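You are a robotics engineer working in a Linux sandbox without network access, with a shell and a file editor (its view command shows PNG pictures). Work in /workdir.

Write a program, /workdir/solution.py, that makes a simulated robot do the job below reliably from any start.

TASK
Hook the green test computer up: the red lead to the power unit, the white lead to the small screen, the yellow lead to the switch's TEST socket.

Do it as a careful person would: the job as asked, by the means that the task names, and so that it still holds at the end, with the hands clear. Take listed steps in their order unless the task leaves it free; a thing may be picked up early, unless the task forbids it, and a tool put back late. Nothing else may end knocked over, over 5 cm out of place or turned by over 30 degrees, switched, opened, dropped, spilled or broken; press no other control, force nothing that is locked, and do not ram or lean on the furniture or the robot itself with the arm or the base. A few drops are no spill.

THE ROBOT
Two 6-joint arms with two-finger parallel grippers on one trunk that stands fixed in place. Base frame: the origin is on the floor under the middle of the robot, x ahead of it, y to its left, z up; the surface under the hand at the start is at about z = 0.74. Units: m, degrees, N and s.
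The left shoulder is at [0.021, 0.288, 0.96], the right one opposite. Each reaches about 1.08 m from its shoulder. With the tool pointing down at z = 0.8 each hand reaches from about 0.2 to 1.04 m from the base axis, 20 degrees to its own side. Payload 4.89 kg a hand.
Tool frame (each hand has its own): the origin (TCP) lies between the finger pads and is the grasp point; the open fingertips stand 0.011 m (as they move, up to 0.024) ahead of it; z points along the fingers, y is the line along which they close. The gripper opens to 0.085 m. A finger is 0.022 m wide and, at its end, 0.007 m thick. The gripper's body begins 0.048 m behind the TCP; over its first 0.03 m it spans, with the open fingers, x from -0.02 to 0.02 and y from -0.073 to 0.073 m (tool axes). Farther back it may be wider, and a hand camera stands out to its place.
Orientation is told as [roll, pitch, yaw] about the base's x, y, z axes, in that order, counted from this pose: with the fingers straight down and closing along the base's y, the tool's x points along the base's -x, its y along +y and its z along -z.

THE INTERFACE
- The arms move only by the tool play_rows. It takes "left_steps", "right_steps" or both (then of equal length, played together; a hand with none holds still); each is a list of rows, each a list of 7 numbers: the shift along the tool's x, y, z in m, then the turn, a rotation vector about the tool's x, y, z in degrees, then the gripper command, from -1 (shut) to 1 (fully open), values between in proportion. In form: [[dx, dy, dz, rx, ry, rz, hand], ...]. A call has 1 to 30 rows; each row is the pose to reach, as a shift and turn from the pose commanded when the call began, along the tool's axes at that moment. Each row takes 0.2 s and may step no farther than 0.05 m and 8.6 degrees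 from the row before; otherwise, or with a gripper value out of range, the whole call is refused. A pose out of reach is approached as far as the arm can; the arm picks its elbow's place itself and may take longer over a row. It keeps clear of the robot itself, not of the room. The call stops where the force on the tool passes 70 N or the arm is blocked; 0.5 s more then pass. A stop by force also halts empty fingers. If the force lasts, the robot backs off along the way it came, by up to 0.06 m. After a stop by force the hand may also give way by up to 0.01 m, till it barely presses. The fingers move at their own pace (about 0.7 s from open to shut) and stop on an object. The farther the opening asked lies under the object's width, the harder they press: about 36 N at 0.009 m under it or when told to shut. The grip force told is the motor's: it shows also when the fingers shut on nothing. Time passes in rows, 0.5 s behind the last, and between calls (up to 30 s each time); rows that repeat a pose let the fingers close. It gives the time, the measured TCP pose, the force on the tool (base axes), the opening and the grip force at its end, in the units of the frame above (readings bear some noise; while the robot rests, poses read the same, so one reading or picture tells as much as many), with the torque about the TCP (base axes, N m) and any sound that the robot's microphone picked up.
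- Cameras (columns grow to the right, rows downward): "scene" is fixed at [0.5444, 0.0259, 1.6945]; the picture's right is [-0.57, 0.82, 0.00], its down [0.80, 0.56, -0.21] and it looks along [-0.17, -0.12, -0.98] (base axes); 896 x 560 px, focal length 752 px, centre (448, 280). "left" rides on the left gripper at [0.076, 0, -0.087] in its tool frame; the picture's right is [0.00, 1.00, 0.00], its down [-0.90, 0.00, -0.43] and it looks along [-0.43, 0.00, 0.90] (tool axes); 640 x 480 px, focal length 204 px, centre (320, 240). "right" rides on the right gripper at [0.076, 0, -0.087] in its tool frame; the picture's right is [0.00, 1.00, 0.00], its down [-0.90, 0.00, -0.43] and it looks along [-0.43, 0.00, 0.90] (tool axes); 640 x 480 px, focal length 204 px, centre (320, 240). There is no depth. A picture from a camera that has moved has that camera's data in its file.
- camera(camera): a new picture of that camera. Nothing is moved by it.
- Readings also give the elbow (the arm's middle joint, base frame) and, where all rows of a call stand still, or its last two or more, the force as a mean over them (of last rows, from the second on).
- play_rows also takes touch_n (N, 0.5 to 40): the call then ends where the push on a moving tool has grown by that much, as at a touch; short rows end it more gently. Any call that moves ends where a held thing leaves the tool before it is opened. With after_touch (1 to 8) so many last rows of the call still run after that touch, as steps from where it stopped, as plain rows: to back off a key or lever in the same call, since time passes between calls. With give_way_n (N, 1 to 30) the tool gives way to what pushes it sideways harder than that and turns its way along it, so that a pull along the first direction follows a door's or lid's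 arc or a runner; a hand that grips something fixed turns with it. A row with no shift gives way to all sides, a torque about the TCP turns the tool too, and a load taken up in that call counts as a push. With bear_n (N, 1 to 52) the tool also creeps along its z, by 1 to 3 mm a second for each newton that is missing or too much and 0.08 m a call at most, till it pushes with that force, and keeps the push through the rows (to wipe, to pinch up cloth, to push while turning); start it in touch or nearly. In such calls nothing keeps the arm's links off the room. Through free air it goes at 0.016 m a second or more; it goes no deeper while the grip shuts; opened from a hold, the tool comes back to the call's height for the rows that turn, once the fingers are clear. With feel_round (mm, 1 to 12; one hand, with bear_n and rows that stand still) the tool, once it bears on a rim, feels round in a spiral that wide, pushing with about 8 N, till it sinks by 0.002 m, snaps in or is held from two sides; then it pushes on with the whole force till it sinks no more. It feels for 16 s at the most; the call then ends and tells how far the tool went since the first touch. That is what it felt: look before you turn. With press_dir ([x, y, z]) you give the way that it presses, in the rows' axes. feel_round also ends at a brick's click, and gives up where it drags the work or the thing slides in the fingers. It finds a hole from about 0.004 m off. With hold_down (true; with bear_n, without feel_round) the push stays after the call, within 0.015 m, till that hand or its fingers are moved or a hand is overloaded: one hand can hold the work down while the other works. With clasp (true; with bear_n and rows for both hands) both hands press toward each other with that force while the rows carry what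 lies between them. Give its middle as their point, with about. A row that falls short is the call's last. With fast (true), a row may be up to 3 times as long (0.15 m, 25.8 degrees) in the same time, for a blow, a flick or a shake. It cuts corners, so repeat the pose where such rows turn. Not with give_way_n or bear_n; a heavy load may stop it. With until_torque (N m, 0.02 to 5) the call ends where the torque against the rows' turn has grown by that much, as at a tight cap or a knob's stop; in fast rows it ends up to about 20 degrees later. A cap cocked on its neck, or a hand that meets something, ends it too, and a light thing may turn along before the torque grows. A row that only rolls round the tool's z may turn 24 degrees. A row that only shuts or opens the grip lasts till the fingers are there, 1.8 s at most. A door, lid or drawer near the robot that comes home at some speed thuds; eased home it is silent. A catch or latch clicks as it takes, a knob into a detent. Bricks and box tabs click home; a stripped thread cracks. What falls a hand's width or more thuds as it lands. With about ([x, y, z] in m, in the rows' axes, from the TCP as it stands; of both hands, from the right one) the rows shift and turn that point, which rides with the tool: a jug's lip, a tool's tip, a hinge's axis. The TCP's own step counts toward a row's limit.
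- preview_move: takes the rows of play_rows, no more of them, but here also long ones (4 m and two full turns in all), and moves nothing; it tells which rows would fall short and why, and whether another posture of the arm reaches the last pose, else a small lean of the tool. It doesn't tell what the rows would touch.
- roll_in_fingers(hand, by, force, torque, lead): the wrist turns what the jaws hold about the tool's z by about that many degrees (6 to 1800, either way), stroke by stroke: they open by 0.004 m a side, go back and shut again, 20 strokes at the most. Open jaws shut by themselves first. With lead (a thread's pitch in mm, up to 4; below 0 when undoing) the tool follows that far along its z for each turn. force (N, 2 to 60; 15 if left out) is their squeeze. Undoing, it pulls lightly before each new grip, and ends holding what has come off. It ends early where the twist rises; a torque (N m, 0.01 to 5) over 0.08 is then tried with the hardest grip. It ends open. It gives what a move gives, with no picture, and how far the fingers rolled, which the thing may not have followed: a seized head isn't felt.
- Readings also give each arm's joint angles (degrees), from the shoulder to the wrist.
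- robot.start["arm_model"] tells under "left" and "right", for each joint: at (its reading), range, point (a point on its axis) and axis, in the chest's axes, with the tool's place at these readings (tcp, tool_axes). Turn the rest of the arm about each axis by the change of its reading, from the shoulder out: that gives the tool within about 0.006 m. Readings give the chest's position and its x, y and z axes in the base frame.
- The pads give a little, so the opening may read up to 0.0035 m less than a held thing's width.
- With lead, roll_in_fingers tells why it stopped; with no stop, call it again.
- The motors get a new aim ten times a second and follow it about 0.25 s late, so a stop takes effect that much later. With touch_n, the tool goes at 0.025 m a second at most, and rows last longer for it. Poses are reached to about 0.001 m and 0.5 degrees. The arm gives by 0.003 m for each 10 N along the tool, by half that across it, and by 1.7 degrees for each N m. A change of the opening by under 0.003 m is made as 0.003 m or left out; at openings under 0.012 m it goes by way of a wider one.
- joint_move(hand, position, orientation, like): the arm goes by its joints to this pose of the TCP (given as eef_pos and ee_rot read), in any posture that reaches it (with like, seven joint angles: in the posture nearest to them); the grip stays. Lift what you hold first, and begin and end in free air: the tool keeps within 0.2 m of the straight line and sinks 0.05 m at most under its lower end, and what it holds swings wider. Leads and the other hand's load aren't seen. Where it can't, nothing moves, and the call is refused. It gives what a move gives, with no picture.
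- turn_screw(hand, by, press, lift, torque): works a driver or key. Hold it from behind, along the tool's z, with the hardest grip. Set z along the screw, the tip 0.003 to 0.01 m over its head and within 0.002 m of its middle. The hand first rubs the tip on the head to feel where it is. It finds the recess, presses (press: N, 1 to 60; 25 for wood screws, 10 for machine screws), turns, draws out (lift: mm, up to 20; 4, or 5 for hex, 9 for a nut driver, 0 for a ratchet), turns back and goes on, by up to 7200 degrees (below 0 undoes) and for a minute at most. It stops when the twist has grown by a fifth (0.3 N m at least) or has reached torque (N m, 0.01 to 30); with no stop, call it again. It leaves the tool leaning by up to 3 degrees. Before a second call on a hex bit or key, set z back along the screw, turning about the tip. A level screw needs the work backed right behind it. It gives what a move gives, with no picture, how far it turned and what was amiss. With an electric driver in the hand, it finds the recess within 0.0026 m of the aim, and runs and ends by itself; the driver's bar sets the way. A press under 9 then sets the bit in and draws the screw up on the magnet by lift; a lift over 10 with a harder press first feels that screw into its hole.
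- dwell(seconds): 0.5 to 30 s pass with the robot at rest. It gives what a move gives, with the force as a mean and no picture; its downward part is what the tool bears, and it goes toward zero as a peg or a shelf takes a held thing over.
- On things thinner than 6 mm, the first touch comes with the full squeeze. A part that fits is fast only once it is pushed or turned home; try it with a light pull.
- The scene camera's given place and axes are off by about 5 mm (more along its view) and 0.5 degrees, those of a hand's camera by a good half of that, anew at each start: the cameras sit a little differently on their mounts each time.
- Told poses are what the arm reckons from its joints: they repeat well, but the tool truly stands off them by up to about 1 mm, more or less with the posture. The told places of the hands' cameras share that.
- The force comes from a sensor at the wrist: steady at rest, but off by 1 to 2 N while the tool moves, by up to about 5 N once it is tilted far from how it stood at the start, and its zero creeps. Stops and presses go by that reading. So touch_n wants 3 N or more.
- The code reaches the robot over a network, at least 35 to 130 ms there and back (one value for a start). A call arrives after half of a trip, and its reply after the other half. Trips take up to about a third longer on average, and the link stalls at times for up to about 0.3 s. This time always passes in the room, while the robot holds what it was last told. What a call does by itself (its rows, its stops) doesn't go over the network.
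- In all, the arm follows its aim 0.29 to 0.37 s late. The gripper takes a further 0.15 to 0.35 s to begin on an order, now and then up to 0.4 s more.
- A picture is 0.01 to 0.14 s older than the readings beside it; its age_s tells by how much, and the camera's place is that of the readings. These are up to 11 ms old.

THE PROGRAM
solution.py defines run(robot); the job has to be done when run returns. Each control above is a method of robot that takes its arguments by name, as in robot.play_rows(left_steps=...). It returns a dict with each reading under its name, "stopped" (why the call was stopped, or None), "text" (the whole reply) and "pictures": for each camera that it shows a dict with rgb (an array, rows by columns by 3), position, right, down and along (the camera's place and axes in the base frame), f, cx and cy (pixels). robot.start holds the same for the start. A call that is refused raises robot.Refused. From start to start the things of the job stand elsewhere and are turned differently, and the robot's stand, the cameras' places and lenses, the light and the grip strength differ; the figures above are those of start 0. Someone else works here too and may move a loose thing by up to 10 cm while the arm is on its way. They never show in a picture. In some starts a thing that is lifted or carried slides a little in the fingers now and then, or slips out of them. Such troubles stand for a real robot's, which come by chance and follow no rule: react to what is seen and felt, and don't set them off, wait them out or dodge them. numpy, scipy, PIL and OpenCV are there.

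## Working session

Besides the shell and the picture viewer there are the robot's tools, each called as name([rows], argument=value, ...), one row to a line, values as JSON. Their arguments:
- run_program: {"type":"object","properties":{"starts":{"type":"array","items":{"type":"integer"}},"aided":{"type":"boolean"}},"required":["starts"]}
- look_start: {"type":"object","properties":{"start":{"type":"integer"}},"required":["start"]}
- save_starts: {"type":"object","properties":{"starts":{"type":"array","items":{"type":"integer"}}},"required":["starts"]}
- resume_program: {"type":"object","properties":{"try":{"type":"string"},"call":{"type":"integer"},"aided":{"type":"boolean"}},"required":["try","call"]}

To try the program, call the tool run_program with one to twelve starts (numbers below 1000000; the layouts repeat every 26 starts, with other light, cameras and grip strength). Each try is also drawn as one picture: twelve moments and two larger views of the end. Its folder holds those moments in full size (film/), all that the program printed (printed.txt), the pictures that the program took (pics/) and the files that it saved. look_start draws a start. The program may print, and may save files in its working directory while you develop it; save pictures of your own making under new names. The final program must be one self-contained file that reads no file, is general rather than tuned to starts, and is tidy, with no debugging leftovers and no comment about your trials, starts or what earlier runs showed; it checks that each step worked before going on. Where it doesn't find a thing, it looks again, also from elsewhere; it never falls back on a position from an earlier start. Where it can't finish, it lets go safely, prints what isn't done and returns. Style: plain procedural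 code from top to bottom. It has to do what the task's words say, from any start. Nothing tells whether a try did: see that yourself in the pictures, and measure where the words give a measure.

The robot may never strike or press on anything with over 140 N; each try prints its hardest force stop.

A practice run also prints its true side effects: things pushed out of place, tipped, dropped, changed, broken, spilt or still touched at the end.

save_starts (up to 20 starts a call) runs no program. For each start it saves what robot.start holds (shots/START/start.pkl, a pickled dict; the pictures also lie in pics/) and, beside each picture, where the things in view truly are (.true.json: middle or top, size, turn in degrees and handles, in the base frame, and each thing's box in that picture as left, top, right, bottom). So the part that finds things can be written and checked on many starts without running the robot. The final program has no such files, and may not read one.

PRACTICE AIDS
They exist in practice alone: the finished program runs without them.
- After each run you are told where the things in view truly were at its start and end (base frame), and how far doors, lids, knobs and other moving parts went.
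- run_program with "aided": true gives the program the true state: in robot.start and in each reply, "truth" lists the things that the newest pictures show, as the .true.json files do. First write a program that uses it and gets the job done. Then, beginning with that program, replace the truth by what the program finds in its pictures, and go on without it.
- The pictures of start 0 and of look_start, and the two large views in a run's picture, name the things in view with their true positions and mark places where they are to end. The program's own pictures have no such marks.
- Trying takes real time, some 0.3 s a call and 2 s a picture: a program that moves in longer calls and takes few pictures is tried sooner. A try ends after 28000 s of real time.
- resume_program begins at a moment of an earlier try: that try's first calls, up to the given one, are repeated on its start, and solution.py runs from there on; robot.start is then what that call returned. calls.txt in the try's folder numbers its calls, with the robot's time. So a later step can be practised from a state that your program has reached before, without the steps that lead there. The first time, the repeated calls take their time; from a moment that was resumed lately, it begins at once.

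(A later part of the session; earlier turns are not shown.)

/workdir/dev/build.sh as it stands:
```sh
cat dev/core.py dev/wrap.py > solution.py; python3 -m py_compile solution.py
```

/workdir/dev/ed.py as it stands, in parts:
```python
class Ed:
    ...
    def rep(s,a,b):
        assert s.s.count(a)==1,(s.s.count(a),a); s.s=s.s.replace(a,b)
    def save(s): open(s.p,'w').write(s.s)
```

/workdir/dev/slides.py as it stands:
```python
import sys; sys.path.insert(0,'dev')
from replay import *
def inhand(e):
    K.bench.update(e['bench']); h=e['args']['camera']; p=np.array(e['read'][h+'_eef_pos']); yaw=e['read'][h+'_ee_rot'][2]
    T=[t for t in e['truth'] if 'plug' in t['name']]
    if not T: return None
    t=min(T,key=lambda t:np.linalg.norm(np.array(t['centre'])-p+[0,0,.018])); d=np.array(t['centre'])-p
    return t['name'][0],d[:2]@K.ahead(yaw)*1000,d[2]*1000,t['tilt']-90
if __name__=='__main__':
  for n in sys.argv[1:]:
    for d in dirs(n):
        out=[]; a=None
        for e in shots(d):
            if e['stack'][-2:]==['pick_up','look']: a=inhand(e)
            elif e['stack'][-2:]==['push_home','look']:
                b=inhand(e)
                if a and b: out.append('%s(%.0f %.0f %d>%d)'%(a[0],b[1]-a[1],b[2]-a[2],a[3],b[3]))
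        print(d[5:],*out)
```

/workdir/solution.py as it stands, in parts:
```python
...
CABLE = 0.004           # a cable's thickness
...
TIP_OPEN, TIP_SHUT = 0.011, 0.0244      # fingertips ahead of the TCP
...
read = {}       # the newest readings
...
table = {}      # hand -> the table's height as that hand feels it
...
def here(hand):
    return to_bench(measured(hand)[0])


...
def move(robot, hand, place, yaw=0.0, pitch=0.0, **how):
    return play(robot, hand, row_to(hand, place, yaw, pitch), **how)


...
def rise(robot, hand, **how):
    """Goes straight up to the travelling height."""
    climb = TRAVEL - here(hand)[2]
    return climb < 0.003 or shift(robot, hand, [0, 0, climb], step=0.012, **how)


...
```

```bash
cd /workdir && sed -n 560,772p dev/core.py
```

```text
            parts.append(spread_out(poses, [inset - HALF_BODY], shoulders))
        return sum(sample(view, layer, points, top).mean(1) for points in parts)

    return level(0.0008) - level(-0.0008)


def best_pose(score, pose, reach, count, turns):
    offsets = np.linspace(-reach, reach, count)
    poses = pose + np.stack(np.meshgrid(offsets, offsets, turns), -1).reshape(-1, 3)
    scores = score(poses)
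    pose = poses[np.argmax(scores)]
    pose[2] = (pose[2] + 180) % 360 - 180
    return pose, scores.max()


def exact_pose(view, colour, pose):
    for search in ((0.005, 11, np.arange(-4, 5, 2.0)), (0.001, 9, np.arange(-2, 2.1, 0.5))):
        pose, _ = best_pose(lambda poses: edge_score(view, colour, poses), pose, *search)
    return pose


def cable_behind(view, colour, plug):
    """Poses along a plug's cable, also where it runs under others; 4 mm apart and each heading for the plug."""
    own = cv2.GaussianBlur(view[colour], (0, 0), 1.2)
    guide = np.maximum(own, 0.35 * np.max([view[c] for c in LEADS if c != colour], 0))
    pose = np.append(plug[:2] - 0.024 * ahead(plug[2]), plug[2])
    turns = np.arange(-40, 41, 4.0)
    poses, blind = [], 0
    while len(poses) < 60 and blind < 9:
        rays = spread_out(pose + turns[:, None] * [0, 0, 1], -np.linspace(0.003, 0.018, 6), [0.0])
        strength = sample(view, guide, rays, 0.003).mean(1) - 0.003 * abs(turns)
        if strength.max() < 0.15:
            break
        yaw = pose[2] + turns[np.argmax(strength)]
        pose = np.append(pose[:2] - 0.004 * ahead(yaw), yaw)
        poses.append(pose)
        blind = 0 if sample(view, own, pose[None, :2], 0.003)[0] > 0.2 else blind + 1
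    return poses


def cables_of(view, colours):
    """The long stretches in the masks of these leads, without glints and metal tips."""
    cables = np.zeros(MAP_SIZE, np.float32)
    for colour in colours:
        _, labels, stats, _ = cv2.connectedComponentsWithStats((view[colour] > 0.55).astype(np.uint8))
        is_long = np.hypot(stats[:, cv2.CC_STAT_WIDTH], stats[:, cv2.CC_STAT_HEIGHT]) > 50
        cables[is_long[labels] & (labels > 0)] = 1
    return cables


def covered_stretch(view, colour, cable, by):
    """The number of a cable's poses up to the last place where the other lead lies on it."""
    if not cable:
        return 0
    above = sample(view, view[by] - view[colour], spread_out(cable, np.linspace(-0.002, 0.002, 5), [0.0]), 0.003)
    return 1 + max(np.nonzero(above.max(1) > 0.3)[0], default=-1)


def pinned_by(views, colour, plug, lane):
    """The earlier lead that lies both on a plug's cable and across its way: lifting the plug would knot the two."""
    view = min(views[:2], key=lambda v: abs(v['eye'][1] - plug[1]))
    cable = cable_behind(view, colour, plug)
    way = np.linspace(plug[:2], [-0.06, lane], 200)
    for earlier in leads_before(colour):
        crossed = sample(view, cables_of(view, [earlier]), way, 0.015).max() > 0.5
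        if covered_stretch(view, colour, cable, earlier) and (crossed or not is_home(earlier)):
            return earlier
    return None


def best_apart(found):
    """Of scored poses, those with no better one close by, the best first."""
    kept = []
    for score, pose in sorted(found, key=lambda pair: -pair[0]):
        if all(np.linalg.norm(pose[:2] - other[:2]) > 0.03 for _, other in kept):
            kept.append((score, pose))
    return kept


def loose_plugs_in(view, colour, expected=None):
    """The plugs of a colour that lie well in view, as scores and poses (middle of the body, yaw)."""
    x, y = MAP_CORNER[:, None, None] + np.indices(MAP_SIZE) / 1000
    eye = view['eye']
    mask = view['patch' if colour == 'white' else colour] * (np.hypot(x - eye[0], y - eye[1]) < 0.9 * eye[2])
    for name in LEADS[colour]['sockets']:
        if sockets[name]['plugged']:
            seat = sockets[name]['place'] - [0.02, 0, 0]
            flat = eye[:2] + (seat[:2] - eye[:2]) * (eye[2] - MAP_HEIGHT) / (eye[2] - seat[2])
            mask[np.hypot(x - flat[0], y - flat[1]) < 0.028] = 0

    seeds = [] if expected is None else [expected[:2]]
    thick = cv2.GaussianBlur(mask, (0, 0), LEADS[colour]['width'] * 330)
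    while len(seeds) < 12 and thick.max() > (0.2 if colour == 'white' else 0.5):
        seeds.append(np.array([x.flat[np.argmax(thick)], y.flat[np.argmax(thick)]]))
        thick[np.hypot(x - seeds[-1][0], y - seeds[-1][1]) < 0.018] = 0
    found = []
    for seed in seeds:
        pose = np.append(seed, 0)
        for search in ((0.0125, 11, np.arange(-180, 180, 10)), (0.002, 5, np.arange(-7.5, 8, 2.5))):
            pose, score = best_pose(lambda poses: plug_score(view, colour, poses), pose, *search)
        whole = sample(view, view['seen'], spread_out(pose, [-0.025, 0.016], [-0.01, 0.01]), MAP_HEIGHT).min() > 0.5
        if whole and score > SURE[colour] and pose[0] < -0.01:
            found.append((score, pose))

    # A cable that runs in between the units ends in a plug there.
    lines = np.stack(np.meshgrid([0.0], np.arange(-0.45, 0.25, 0.001), np.arange(-30, 31, 10.0)), -1).reshape(-1, 3)
    along = sample(view, mask, spread_out(lines, np.linspace(-0.006, -0.036, 11), [0.0]), 0.004)
    beside = sample(view, mask, spread_out(lines, [-0.030, -0.036], [-0.007, 0.007]), 0.004)
    strength = along.mean(1) - beside.mean(1)
    for score, pose in best_apart(zip(strength[strength > 0.8], lines[strength > 0.8])):
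        if len(cable_behind(view, colour, pose)) > 10:
            found.append((0.6 * score, pose))
    return best_apart(found)


def missed(kind, pose):
    return any(kind == other and np.linalg.norm(pose[:2] - place[:2]) < 0.012 for other, place in misses)


def overview(robot, colours):
    """Looks down on the mat until the loose plugs of these colours are found, each lead's from right to left."""
    views, found, plugs = [], {colour: [] for colour in colours}, {colour: [] for colour in colours}
    loose = {colour: sum(not sockets[name]['plugged'] for name in LEADS[colour]['sockets']) for colour in colours}
    for station in ((-0.07, 0.07, 0.20), (-0.07, -0.21, 0.20), (-0.02, -0.34, 0.22), (-0.05, -0.07, 0.16),
                    (-0.14, -0.15, 0.17), (-0.14, 0.10, 0.17), (-0.04, 0.10, 0.13), (-0.04, -0.25, 0.13),
                    (-0.14, -0.33, 0.17), (-0.07, 0.20, 0.20)):
        hand = next((hand for hand in ('right', 'left') if travel(robot, hand, station)), None)
        if hand is None:
            continue
        views.append(top_view(look(robot, hand)))
        for colour in colours:
            found[colour] += [pair for pair in loose_plugs_in(views[-1], colour) if not missed('nothing', pair[1])]
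            best = [pose for _, pose in best_apart(found[colour])[:loose[colour]]]
            plugs[colour] = sorted(best, key=lambda pose: pose[1])
        if len(views) > 1 and all(len(plugs[colour]) == loose[colour] for colour in colours):
            break
    return views, plugs


def room_for_fingers(view, colour, pose, width, lows):
    """The place, opening and fingertip height of a grip across this pose that meets nothing, or None."""
    seats = [socket['place'] for socket in sockets.values() if socket['plugged']]
    thick = opened(((view['red'] + view['yellow'] + view['patch']) > 0.75).astype(np.float32), disc(9))
    every = np.maximum(thick, cables_of(view, LEADS))
    others = cables_of(view, [c for c in LEADS if c != colour])
    earlier = cables_of(view, [c for c in leads_before(colour) if is_home(c)])
    length = np.linspace(-0.012, 0.012, 13)
    if sample(view, others, spread_out(pose, length - 0.002, np.linspace(-0.4, 0.4, 9) * width), 0.01).mean() > 0.1:
        return None

    def free(side, margin, low):
        outer = width / 2 + margin + FINGER
        swept = spread_out(pose, length, side * np.arange(width / 2 + 0.004, outer + 0.0015, 0.001))
        upper = spread_out(pose, length, side * np.arange(0, outer + 0.004, 0.001))
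        hanging = 0.003 + 0.033 * ramp(upper[:, 0], -0.135, -0.05)
        knuckles = np.concatenate([spread_out(pose, [-0.0195, 0.0195], [side * (outer + 0.006)]),
                                   spread_out(pose, [-0.0135, 0.0135], [side * (outer + 0.024)])])
        finger = spread_out(pose, np.linspace(-0.02, 0.02, 9), side * np.arange(0, outer + 0.012, 0.002))
        return (knuckles[:, 0].max() < -0.002
                and sample(view, every if low < CABLE else thick, swept, 0.006).mean() < 0.02
                and (sample(view, earlier, upper[hanging > 0.006], hanging[hanging > 0.006]) > 0.5).sum() < 6
                and not any(np.any((finger[:, 0] > -0.042) & (abs(finger[:, 1] - seat[1]) < 0.010)) for seat in seats))

    for low in lows:
        left, right = (next((margin for margin in (0.007, 0.005, 0.0035, 0.002) if free(side, margin, low)), None)
                       for side in (1, -1))
        if left and right:
            return pose[:2] + (left - right) / 2 * ahead(pose[2] + 90), width + left + right, low
    return None


def is_home(colour):
    return all(sockets[name]['plugged'] for name in LEADS[colour]['sockets'])


def leads_before(colour):
    return list(LEADS)[:list(LEADS).index(colour)]


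def leeway(colour, xy):
    """How far a plug lying there keeps from the loops in which the earlier leads will hang."""
    x, y = xy[..., 0], xy[..., 1]
    own = sockets[LEADS[colour]['sockets'][0]]['place'][1]
    least = np.ones_like(x)
    for earlier in leads_before(colour):
        right, left = sorted(sockets[name]['place'][1] for name in LEADS[earlier]['sockets'])
        if right < own < left:
            room = np.minimum(np.minimum(y - right, left - y) - 0.035 + 0.5 * np.minimum(x + 0.05, 0), x + 0.115)
        else:
            room = np.maximum((right - y if own < right else y - left) - 0.033, -0.19 - x)
        least = np.minimum(least, room)
    return least


def free_spot(views, plugs, colour, plug, toward):
    """A clear place on the mat for a plug, near its socket and out of the earlier leads' way."""
    spots = np.stack(np.meshgrid(np.arange(-0.17, -0.049, 0.005), np.arange(-0.36, 0.19, 0.004), [0.0]), -1).reshape(-1, 3)
    cost = np.hypot(0.5 * (spots[:, 0] + 0.06), spots[:, 1] - toward) + 10 * np.maximum(0.012 - leeway(colour, spots), 0)
    half = LEADS[colour]['width'] / 2 + 0.014
    patches = spread_out(spots, np.arange(-0.03, 0.025, 0.003), np.arange(-half, half, 0.002))
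    nearest = np.argmin([abs(spots[:, 1] - view['eye'][1]) for view in views[:2]], 0)
    for index, view in enumerate(views[:2]):
        others = cables_of(view, [c for c in LEADS if c != colour])
        cost += (nearest == index) * 2 * sample(view, others, patches, 0.005).mean(1)
    for other in (pose for poses in plugs.values() for pose in poses if pose is not plug):
        apart = other[:2] - spots[:, :2]
        cost += 0.3 * ((abs(apart[:, 1]) < 0.038) & (apart[:, 0] < 0.05) & (apart[:, 0] > -0.11))
    return spots[np.argmin(cost), :2]


# ---------------------------------------------------------------- handling

def feel_table(robot, hand, views):
```

```bash
cd /workdir && cat dev/story.py dev/pulls.py dev/calls.py dev/replay.py dev/ed.py; python3 dev/story.py 12 42
```

```text
import sys; sys.path.insert(0,'dev')
from replay import *
def flat(e,res=.0015):
    cam=camera(e); x,y=np.meshgrid(np.arange(.03,-.29,-res),np.arange(.24,-.40,-res),indexing='ij')
    P=np.stack([x,y,np.full_like(x,.008)],-1); im=K.resample(cam,P); q=K.project(cam,P)-cam['centre']
    w=np.where((abs(q[...,0])<318)&(q[...,1]>-238)&((q[...,1]<22)|(abs(q[...,0])<58)&(q[...,1]<115)),1,.01)/(np.hypot(x-cam['eye'][0],y-cam['eye'][1])+.05)
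    return np.clip(im*140/np.median(im[(w>1)&(x<0)&(x>-.23)]),0,255),w
def story(d):
    D=load(d); S={e['n']:e for e in shots(d,'overview')}; ims=[]; cur=[]; said=[]
    def flush():
        if not cur: return
        A=[flat(e) for e in cur[:2]]; k=np.argmax([w for _,w in A],0); im=np.take_along_axis(np.array([a for a,_ in A]),k[None,...,None],0)[0].astype(np.uint8).copy()
        cv2.putText(im,'%s#%d %s'%(d.split('start')[1],cur[0]['n'],'; '.join(said)[:50]),(2,im.shape[0]-5),0,.42,(0,255,255)); ims.append(im); cur.clear(); said.clear()
    for e in D['log']:
        if e['kind']=='print': said.append(short(e['text']))
        elif e['kind']=='camera' and 'overview' in e['stack']:
            if said or (cur and prev): flush()
            cur.append(S[e['n']]); prev=False
        elif e['kind']=='camera': prev=True
    flush(); return ims
if __name__=='__main__':
    ims=[]
    for a in sys.argv[2:]:
        s,_,r=a.partition(':'); I=story('runs/%03d_start%s'%(int(sys.argv[1]),s))
        ims+=[I[i] for i in eval(r) if -len(I)<=i<len(I)] if r else I
    mont(ims,3,'tmp/a.png')
import sys; sys.path.insert(0,'dev')
from replay import *
def events(n,words,starts=None):
    for d in dirs(n):
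        if starts and d.split('start')[1] not in starts: continue
        try: L=load(d)['log']
        except: continue
        S={e['n']:e for e in shots(d,'close_look')}; last=None
        for e in L:
            if e['kind']=='camera' and e['n'] in S: last=S[e['n']]
            if e['kind']=='print' and any(w in e['text'] for w in words) and last is not None: yield last,e['text']; last=None
if __name__=='__main__':
    ims=[]
    ev=list(events(sys.argv[1],sys.argv[2].split(','),sys.argv[4:]))
    for e,t in eval('ev['+sys.argv[3]+']'):
        camera(e); p=K.to_bench(e['read'][e['args']['camera']+'_eef_pos'])
        o,V,F=draw(e,(p[0]-.025,p[1],.056),1.5); cv2.putText(o[1],short(t)[:24],(2,o[1].shape[0]-4),0,.4,(0,255,255)); ims+=o
    print(len(ev)); mont(ims,8,'tmp/a.png')
import sys; sys.path.insert(0,'dev')
from replay import *
def calls(d,a,b):
    D=load(d)
    for e in D['log']:
        if e['kind']=='play_rows' and a<=e['n']<=b:
            K.bench.update(e['bench']); h='left' if 'left_steps' in e['args'] else 'right'; r=e['rep']
            print(e['n'],h[0],'/'.join(e['stack'][1:-1])[-34:],'p',(K.to_bench(r[h+'_eef_pos'])*1000).round(1),'yaw %.0f'%r[h+'_ee_rot'][2],'F',np.round(r[h+'_ft_force'],1),'gap %.1f'%(r[h+'_finger_gap']*1000),[l[7:] for l in r['text'].split('\n') if l.startswith('heard')] or '',(r['stopped'] or '')[-60:])
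if __name__=='__main__':
    for a in sys.argv[2:]:
        s,i,j=a.split(':'); print('--',s); calls('runs/%03d_start%s'%(int(sys.argv[1]),s),int(i),int(j))
import sys,os; sys.path.insert(0,'dev')
from rep import *
import core as K
def shots(d,where=None):
    D=load(d); out=[]
    fs=sorted((f for f in glob.glob(d+'/pics/*.png') if not f.split('/')[-1].startswith('000')),key=lambda f:int(f.split('/')[-1].split('_')[0]))
    for f,e in zip(fs,[e for e in D['log'] if e['kind']=='camera']): e['file']=f
    for e in D['log']:
        if e['kind']=='camera' and (where is None or any(w in e['stack'] for w in ([where] if isinstance(where,str) else where))):
            e['dir']=d; out.append(e)
    return out
def rgb(e): return np.array(Image.open(e['file']).convert('RGB'))
def camera(e):
    K.bench.update(e['bench']); K.sockets.clear(); K.sockets.update(e['state']['sockets']); K.table.update(e['state']['table'])
    h=e['args']['camera']
    return K.corrected(K.camera_from(dict(e['pic'],rgb=rgb(e)),K.bench['origin'],K.bench['axes']),e['state']['mount'][h])
def true_plugs(e,col):
    out=[]
    for t in e['truth']:
        if t['name']==col+' plug':
            yaw=t['yaw']+90; p=K.to_bench(t['centre']); out.append(np.array([*(p[:2]-K.LEADS[col]['tip']/2*K.ahead(yaw)),yaw,p[2]]))
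    return out
def px(xy): return tuple(int(round(v)) for v in ((np.asarray(xy)-K.MAP_CORNER)*1000)[::-1])
def draw(e,crop=None,scale=1):
    cam=camera(e); V=K.top_view(cam)
    x,y=K.MAP_CORNER[:,None,None]+np.indices(K.MAP_SIZE)/1000
    im=K.resample(cam,np.stack([x,y,np.full_like(x,.012)],-1)); im=np.clip(im*min(2,140/np.median(im[V['seen']>0])),0,255).astype(np.uint8)
    m=(np.clip(np.stack([V['red']+V['yellow']+V['white'],V['yellow']+V['white'],V['white']+.2*(1-V['seen'])+.6*V['patch']],-1),0,1)*255).astype(np.uint8)
    F={}
    for col in K.LEADS:
        F[col]=K.loose_plugs_in(V,col)
        for s,p in F[col]:
            cv2.arrowedLine(m,px(p[:2]-.01*K.ahead(p[2])),px(p[:2]+.02*K.ahead(p[2])),(0,200,0),1)
    out=[]
    for a in (im,m):
        if crop is not None:
            j,i=px(crop[:2]); r=int(crop[2]*1000); a=np.pad(a,((r,r),(r,r),(0,0)))[i:i+2*r,j:j+2*r]
        a=up(a[::-1,::-1],scale); cv2.putText(a,'%s#%d'%(e['dir'].split('start')[1],e['n']),(2,12),0,.45,(0,255,255)); out.append(a)
    return out,V,F
class Ed:
    def __init__(s,p='dev/core.py'): s.p=p; s.s=open(p).read()
    def between(s,a,b,new):
        i=s.s.index(a); j=s.s.index(b,i) if b else len(s.s); s.s=s.s[:i]+new+s.s[j:]
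    def rep(s,a,b):
        assert s.s.count(a)==1,(s.s.count(a),a); s.s=s.s.replace(a,b)
    def save(s): open(s.p,'w').write(s.s)
```

View /workdir/tmp/a.png

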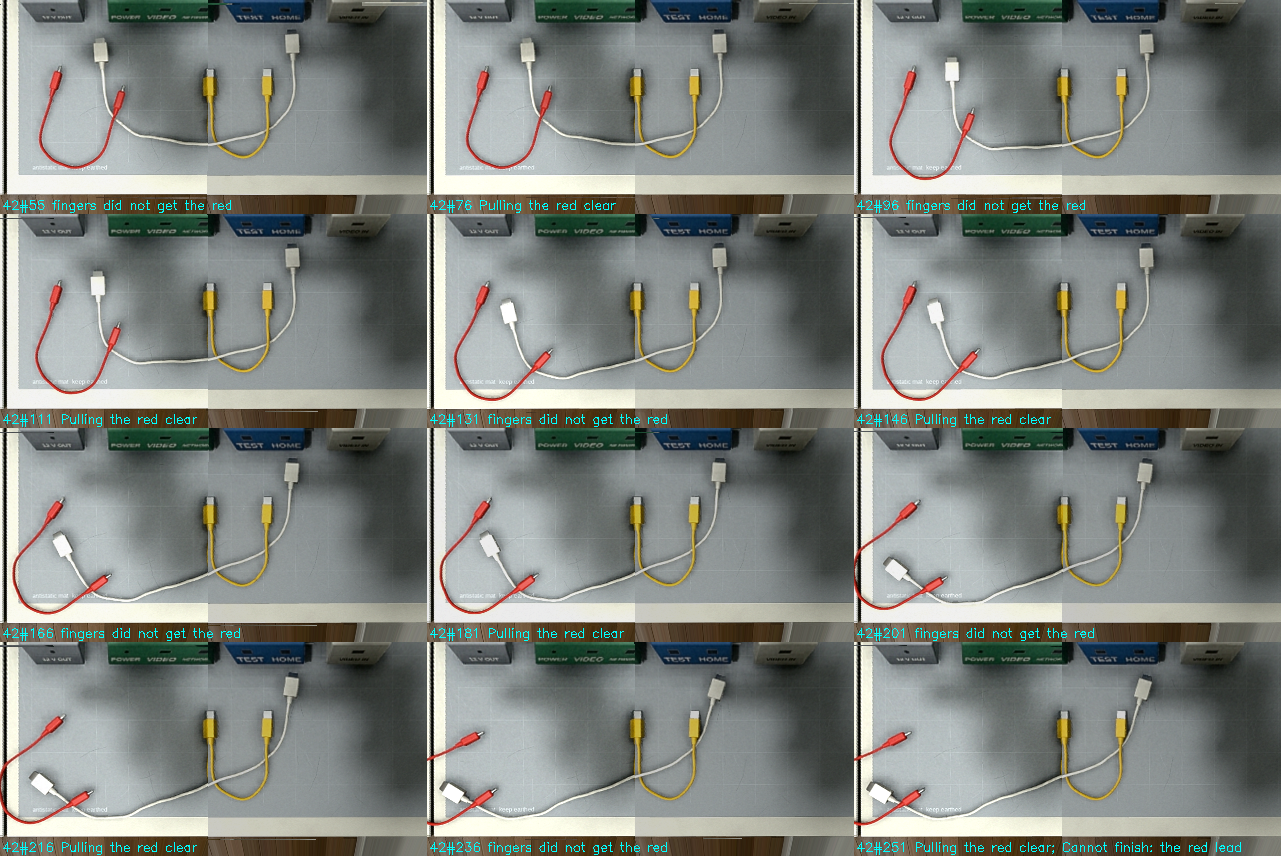

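```bash
cd /workdir && python3 dev/pulls.py 12 Pulling,fingers 0:8 42; python3 dev/calls.py 12 42:66:112
```

```text
12
-- 42
66 r nnect/handle/feel_table/rise/shift p [-139.9  -19.4   89.7] yaw 0 F [ 0.1 -0.1 -0.3] gap 15.2  
68 r dle/pick_up/close_look/travel/move p [-119.7   62.    89.6] yaw -18 F [ 0.1 -0.1  0.9] gap 85.1  
71 r connect/handle/pick_up/pinch/move p [-122.7   60.8   89.5] yaw -19 F [0.8 0.5 0.5] gap 22.8  
72 r connect/handle/pick_up/pinch/move p [-122.8   61.2   28. ] yaw -19 F [-0.3  0.3  1. ] gap 22.8  ose now lies on the row's line, as far along as the tool got
73 r ct/handle/pick_up/pinch/rise/shift p [-123.    61.4   89.4] yaw -19 F [0.6 0.1 0. ] gap 22.8  
75 r ect/overview/<genexpr>/travel/move p [-69.9  69.6 199.3] yaw 0 F [0.3 0.5 0. ] gap 85.1  
78 r ect/overview/<genexpr>/travel/move p [ -70.1 -210.1  200.1] yaw 0 F [ 0.5  0.6 -0.2] gap 85.1  
83 r dle/pick_up/close_look/travel/move p [-120.3   62.3   90. ] yaw -17 F [ 0.4 -0.2  0.4] gap 85.1  
86 r ndle/pick_up/pull_cable/pinch/move p [-165.9   76.5   90.1] yaw -15 F [0.1 0.5 0.6] gap 16.1  
87 r ndle/pick_up/pull_cable/pinch/move p [-166.1   76.6   25. ] yaw -16 F [0.2 0.1 0.3] gap 16.1  
88 r e/pick_up/pull_cable/pinch/set_gap p [-166.1   76.6   25.1] yaw -16 F [0.2 0.  0.3] gap 3.2  
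89 r ct/handle/pick_up/pull_cable/shift p [-199.6   85.6   28.4] yaw -16 F [ 0.8  0.3 -0.1] gap 3.2  
90 r /handle/pick_up/pull_cable/set_gap p [-200.2   86.1   28.3] yaw -16 F [1.3 0.5 0.2] gap 14.5  
91 r ct/handle/pick_up/pull_cable/shift p [-193.6   84.1   42.4] yaw -16 F [-0.2 -0.2  0. ] gap 14.5  
92 r ct/handle/pick_up/pull_cable/shift p [-179.2   80.3   61.9] yaw -16 F [-0.5  0.6  0.2] gap 14.5  
93 r ndle/pick_up/pull_cable/rise/shift p [-178.9   80.2   90.6] yaw -16 F [ 0.2  0.6 -0.1] gap 14.5  
95 r ect/overview/<genexpr>/travel/move p [-70.3  71.  200.6] yaw 0 F [ 0.1  0.5 -0.3] gap 84.9  
98 r ect/overview/<genexpr>/travel/move p [ -69.3 -209.5  200.7] yaw 0 F [ 0.5 -0.2  0.1] gap 84.9  
103 r dle/pick_up/close_look/travel/move p [-152.6   69.2   89.7] yaw -23 F [0.  0.1 0.8] gap 84.9  
106 r connect/handle/pick_up/pinch/move p [-155.6   69.9   89.6] yaw -22 F [ 0.9 -0.4  1. ] gap 25.5  
107 r connect/handle/pick_up/pinch/move p [-155.5   70.2   27.7] yaw -22 F [ 0.7 -0.3  2.7] gap 25.5  ose now lies on the row's line, as far along as the tool got
108 r ct/handle/pick_up/pinch/rise/shift p [-155.4   70.6   89.7] yaw -22 F [0.7 0.2 0.4] gap 25.5  
110 r ect/overview/<genexpr>/travel/move p [-70.7  70.1 199.8] yaw 0 F [0.2 0.1 0.3] gap 85.1  
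```

View /workdir/tmp/a.png

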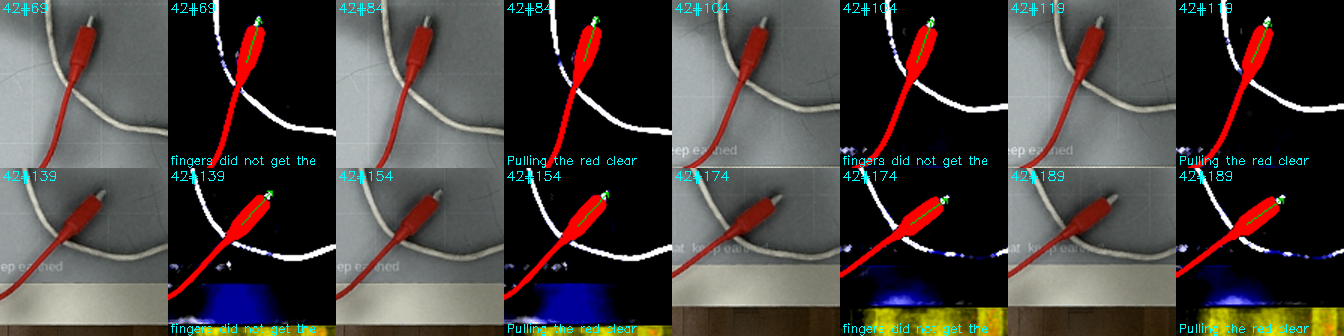

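```bash
cd /workdir && python3 dev/calls.py 12 27:94:94 27:226:226 30:139:139 42:142:142 42:177:177 42:212:212 42:247:247 26:76:80 26:122:126 43:79:83 46:77:79 31:160:190 | cut -c1-150; python3 dev/slides.py 12 | tail -30; python3 dev/pulls.py 12 fingers,"not go" 0:8 27 31
```

```text
-- 27
94 r connect/handle/pick_up/pinch/move p [-121.3   -0.6   27.5] yaw 52 F [0.4 0.5 2.1] gap 27.6  ose now lies on the row's line, as far along as the t
-- 27
226 r connect/handle/pick_up/pinch/move p [-73.4 -23.7  29.8] yaw 12 F [0.8 1.8 2.3] gap 34.4  ose now lies on the row's line, as far along as the too
-- 30
139 r ndle/pick_up/pull_cable/pinch/move p [-61.    7.3  30.8] yaw -30 F [0.1 0.9 0.3] gap 18.0  ose now lies on the row's line, as far along as the t
-- 42
142 r connect/handle/pick_up/pinch/move p [-190.8   70.1   27.3] yaw -43 F [0.5 0.  2. ] gap 25.5  ose now lies on the row's line, as far along as the
-- 42
177 r connect/handle/pick_up/pinch/move p [-202.9   95.1   27.4] yaw -57 F [0.  0.2 1.3] gap 26.5  ose now lies on the row's line, as far along as the
-- 42
212 r connect/handle/pick_up/pinch/move p [-205.4  123.8   27.5] yaw -61 F [ 0.4 -0.1  2.7] gap 26.5  ose now lies on the row's line, as far along as 
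-- 42
247 r connect/handle/pick_up/pinch/move p [-203.8  157.7   27.5] yaw -56 F [1.  0.6 1.6] gap 25.5  ose now lies on the row's line, as far along as the
-- 26
76 r connect/handle/put_down/carry/move p [ -59.9 -139.    89.9] yaw -0 F [ 0.1  0.  -0.1] gap 13.9  
77 r connect/handle/put_down/carry/move p [ -59.9 -140.2   39.9] yaw -0 F [ 0.3 -0.6 -0.3] gap 13.9  
78 r connect/handle/put_down/shift p [ -59.8 -140.2   26.4] yaw -0 F [ 0.3 -0.2  0.6] gap 13.9  ose now lies on the row's line, as far along as the to
79 r connect/handle/put_down/set_gap p [ -59.8 -140.2   26.4] yaw -0 F [ 0.2 -0.3  0.6] gap 13.9  
80 r connect/handle/put_down/shift p [ -59.8 -140.2   26.4] yaw -0 F [-0.5  0.   3.1] gap 13.9  
-- 26
122 r connect/handle/put_down/carry/move p [-55.1  -3.5  89.9] yaw 0 F [-0.3  0.3 -0.9] gap 20.1  
123 r connect/handle/put_down/carry/move p [-54.9  -4.1  39.9] yaw 0 F [-0.4 -0.4  0. ] gap 20.1  
124 r connect/handle/put_down/shift p [-54.9  -4.2  26.2] yaw 0 F [ 0.5 -0.5  0.2] gap 20.1  ose now lies on the row's line, as far along as the tool 
125 r connect/handle/put_down/set_gap p [-54.9  -4.2  26.1] yaw 0 F [ 0.6 -0.5 -0.1] gap 20.1  
126 r connect/handle/put_down/shift p [-54.8  -4.2  26.1] yaw 0 F [ 0.3 -1.   2. ] gap 20.1  
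-- 43
79 r connect/handle/put_down/carry/move p [ -60.1 -136.8   89.8] yaw -0 F [-0.4  0.1 -0.6] gap 14.1  
80 r connect/handle/put_down/carry/move p [ -59.6 -136.1   40.5] yaw -0 F [0.  0.1 0. ] gap 14.1  
81 r connect/handle/put_down/shift p [ -59.6 -136.1   25.2] yaw -0 F [0.2 0.2 0.8] gap 14.1  ose now lies on the row's line, as far along as the tool 
82 r connect/handle/put_down/set_gap p [ -59.6 -136.1   25.2] yaw -0 F [0.1 0.2 0.4] gap 14.1  
83 r connect/handle/put_down/shift p [ -59.6 -136.1   25.2] yaw -0 F [0.  0.2 0.5] gap 14.1  
-- 46
77 r connect/handle/put_down/carry/move p [-59.5 -52.2  39.5] yaw 0 F [-0.3  0.7  0. ] gap 13.9  
78 r connect/handle/put_down/shift p [-59.9 -52.2  24. ] yaw 0 F [0.6 1.  0.9] gap 13.9  ose now lies on the row's line, as far along as the tool got
79 r connect/handle/put_down/set_gap p [-59.9 -52.1  24. ] yaw 0 F [0.7 1.  0.4] gap 13.9  
-- 31
161 r ect/overview/<genexpr>/travel/move p [ -70.7 -209.7  199.7] yaw -0 F [0.2 0.9 0.5] gap 85.3  
166 r dle/pick_up/close_look/travel/move p [ -83.4 -269.1   90.1] yaw -0 F [ 0.2 -0.2  0.3] gap 85.3  
169 r connect/handle/pick_up/pinch/move p [ -86.7 -268.6   90.3] yaw 3 F [ 0.2 -0.2  0.4] gap 33.6  
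170 r connect/handle/pick_up/pinch/move p [ -86.5 -268.6   24.8] yaw 3 F [0.3 0.3 0.6] gap 33.6  
171 r nnect/handle/pick_up/pinch/set_gap p [ -86.5 -268.6   24.8] yaw 3 F [0.3 0.3 0.6] gap 20.0  
173 r /handle/push_home/carry/rise/shift p [ -86.8 -268.8   90.2] yaw 3 F [ 0.2 -0.1 -0.4] gap 20.0  
174 r onnect/handle/push_home/carry/move p [ -32.  -287.9   90.3] yaw 0 F [-0.3  0.1  0. ] gap 20.0  
175 r onnect/handle/push_home/carry/move p [ -31.7 -288.6   54.4] yaw 0 F [ 0.  -0.1  0.4] gap 20.0  
177 r connect/handle/push_home/move p [ -28.3 -288.    54.6] yaw 0 F [-0.6 -0.2 -0.2] gap 20.0  
178 r connect/handle/push_home/shift p [ -26.  -287.8   54.7] yaw 0 F [-0.1 -0.3 -0.3] gap 20.0  
179 r connect/handle/push_home/shift p [ -24.3 -288.    54.4] yaw 0 F [-0.1 -0.6 -0.1] gap 20.0  
180 r connect/handle/push_home/shift p [ -22.7 -288.5   53.6] yaw 0 F [-4.4 -0.2 -1.1] gap 20.0  
181 r connect/handle/push_home/shift p [ -22.  -288.4   53.7] yaw 0 F [-8.5 -0.3 -0.5] gap 20.0  
182 r connect/handle/push_home/shift p [ -21.8 -288.2   53.9] yaw 0 F [-15.2  -0.6   1.4] gap 20.0  
183 r connect/handle/push_home/shift p [ -21.7 -288.2   54. ] yaw 0 F [-18.8   0.3   2.4] gap 20.0  
184 r connect/handle/push_home/shift p [ -20.5 -288.    54. ] yaw 0 F [-22.8  -1.4   3.3] gap 20.0  
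185 r connect/handle/push_home/shift p [ -19.9 -288.4   54.2] yaw 0 F [-28.8  -0.3   5.5] gap 20.0  
186 r connect/handle/push_home/move p [ -27.7 -289.1   54.6] yaw -0 F [0.2 0.  0.3] gap 20.0  
187 r connect/handle/put_down/shift p [ -59.5 -288.7   54.3] yaw -0 F [ 0.3 -0.4  0.2] gap 20.0  
188 r connect/handle/put_down/shift p [ -59.7 -288.8   29.6] yaw -0 F [ 1.  -0.1  1.9] gap 20.0  ose now lies on the row's line, as far along as the t
189 r connect/handle/put_down/set_gap p [ -59.7 -288.7   29.6] yaw -0 F [0.5 0.1 0.7] gap 20.0  
190 r connect/handle/put_down/shift p [ -58.7 -288.6   27.6] yaw -0 F [0.8 0.  4.8] gap 20.0  
012_start26 r(0 1 0>0) r(0 -0 0>-1) w(-0 0 0>0) w(1 1 0>0) y(-1 -1 0>0) y(0 -0 0>0)
012_start27 r(0 -0 0>0) r(-0 0 1>1) w(0 1 0>1) w(-0 -0 0>0) y(-0 -1 0>0) y(0 0 0>0)
012_start28 r(1 0 0>0) r(1 -0 0>1) w(0 -1 0>2) w(1 -0 0>0) y(-0 -1 0>0) y(1 -1 0>0)
012_start30 r(1 -0 1>1) r(0 0 0>0) w(0 0 0>1) w(0 -0 -4>-3) y(0 0 0>1) y(-1 0 0>0)
012_start31 r(0 0 0>0) r(0 0 0>0) w(0 -2 0>11) w(-0 0 0>0) w(-0 0 0>0) y(-0 -0 0>0) y(-1 -0 0>1)
012_start35 r(-1 1 0>0) r(-0 -0 0>0) w(0 -0 0>0) w(0 0 0>0) y(-1 -0 0>3) y(0 -0 0>3)
012_start36 r(-1 -0 -1>-1) r(-0 -0 0>0) w(-0 0 0>0) w(1 0 0>0) y(0 -0 0>0) y(-1 -0 0>0)
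012_start41 r(-1 0 0>0) r(-0 -0 0>0) w(-0 0 0>0) w(1 1 0>1) y(-0 -0 0>0) y(0 -1 0>0)
012_start42
012_start43 r(0 -0 0>1) r(0 0 0>0) w(1 0 0>0) w(1 1 0>0) y(1 -0 0>0) y(1 0 0>0)
012_start46 r(0 0 0>0) r(0 1 0>0) w(0 0 0>0) w(-1 0 0>-1) y(1 -1 0>1) y(0 -0 0>0)
012_start50 r(-0 0 0>0) r(1 1 0>1) w(-1 -1 0>4) w(-0 1 1>1) y(1 -0 0>0) y(0 0 0>0)
3
```

View /workdir/tmp/a.png

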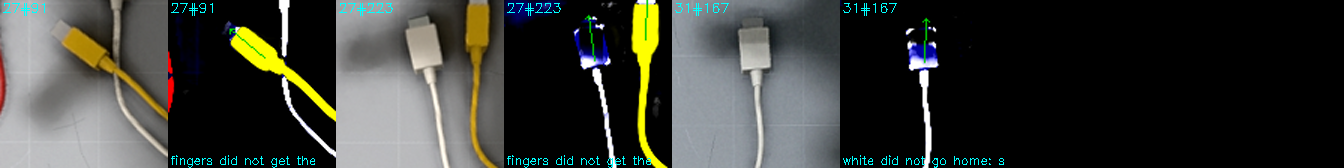

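```bash
cd /workdir && python3 - <<'E'
import sys; sys.path.insert(0,'dev')
from ed import Ed
e=Ed()
e.rep("""    z = table[hand] + TIP_SHUT + low
    if not move(robot, hand, [*place, z], yaw, step=0.01, touch=5) and here(hand)[2] > z + 0.0015:
        rise(robot, hand)
        return False
""","""    mat = table[hand] + TIP_SHUT
    if not move(robot, hand, [*place, mat + low], yaw, step=0.01, touch=5) and here(hand)[2] > mat + low + 0.0012:
        # Fingers that have come down on a cable can still take a plug from just above that cable.
        if width < CABLE or here(hand)[2] > mat + OVER_CABLE:
            rise(robot, hand)
            return False
        move(robot, hand, [*place, mat + OVER_CABLE], yaw, step=0.002)
""")
e.rep("""CABLE = 0.004           # a cable's thickness
""","""CABLE = 0.004           # a cable's thickness
ON_MAT, OVER_CABLE = 0.0008, 0.0046     # heights of the fingertips in a grip
""")
e.rep("CABLE, [0.0008])","CABLE, [ON_MAT])")
e.rep("[0.0008, CABLE + 0.0006])","[ON_MAT, OVER_CABLE])")
e.rep("lead['width'] + 0.005, CABLE + 0.0006)","lead['width'] + 0.005, OVER_CABLE)")
e.save()
E
sh dev/build.sh; python3 -c "import ast;ast.parse(open('solution.py').read())"
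```

```text
(no output)
```

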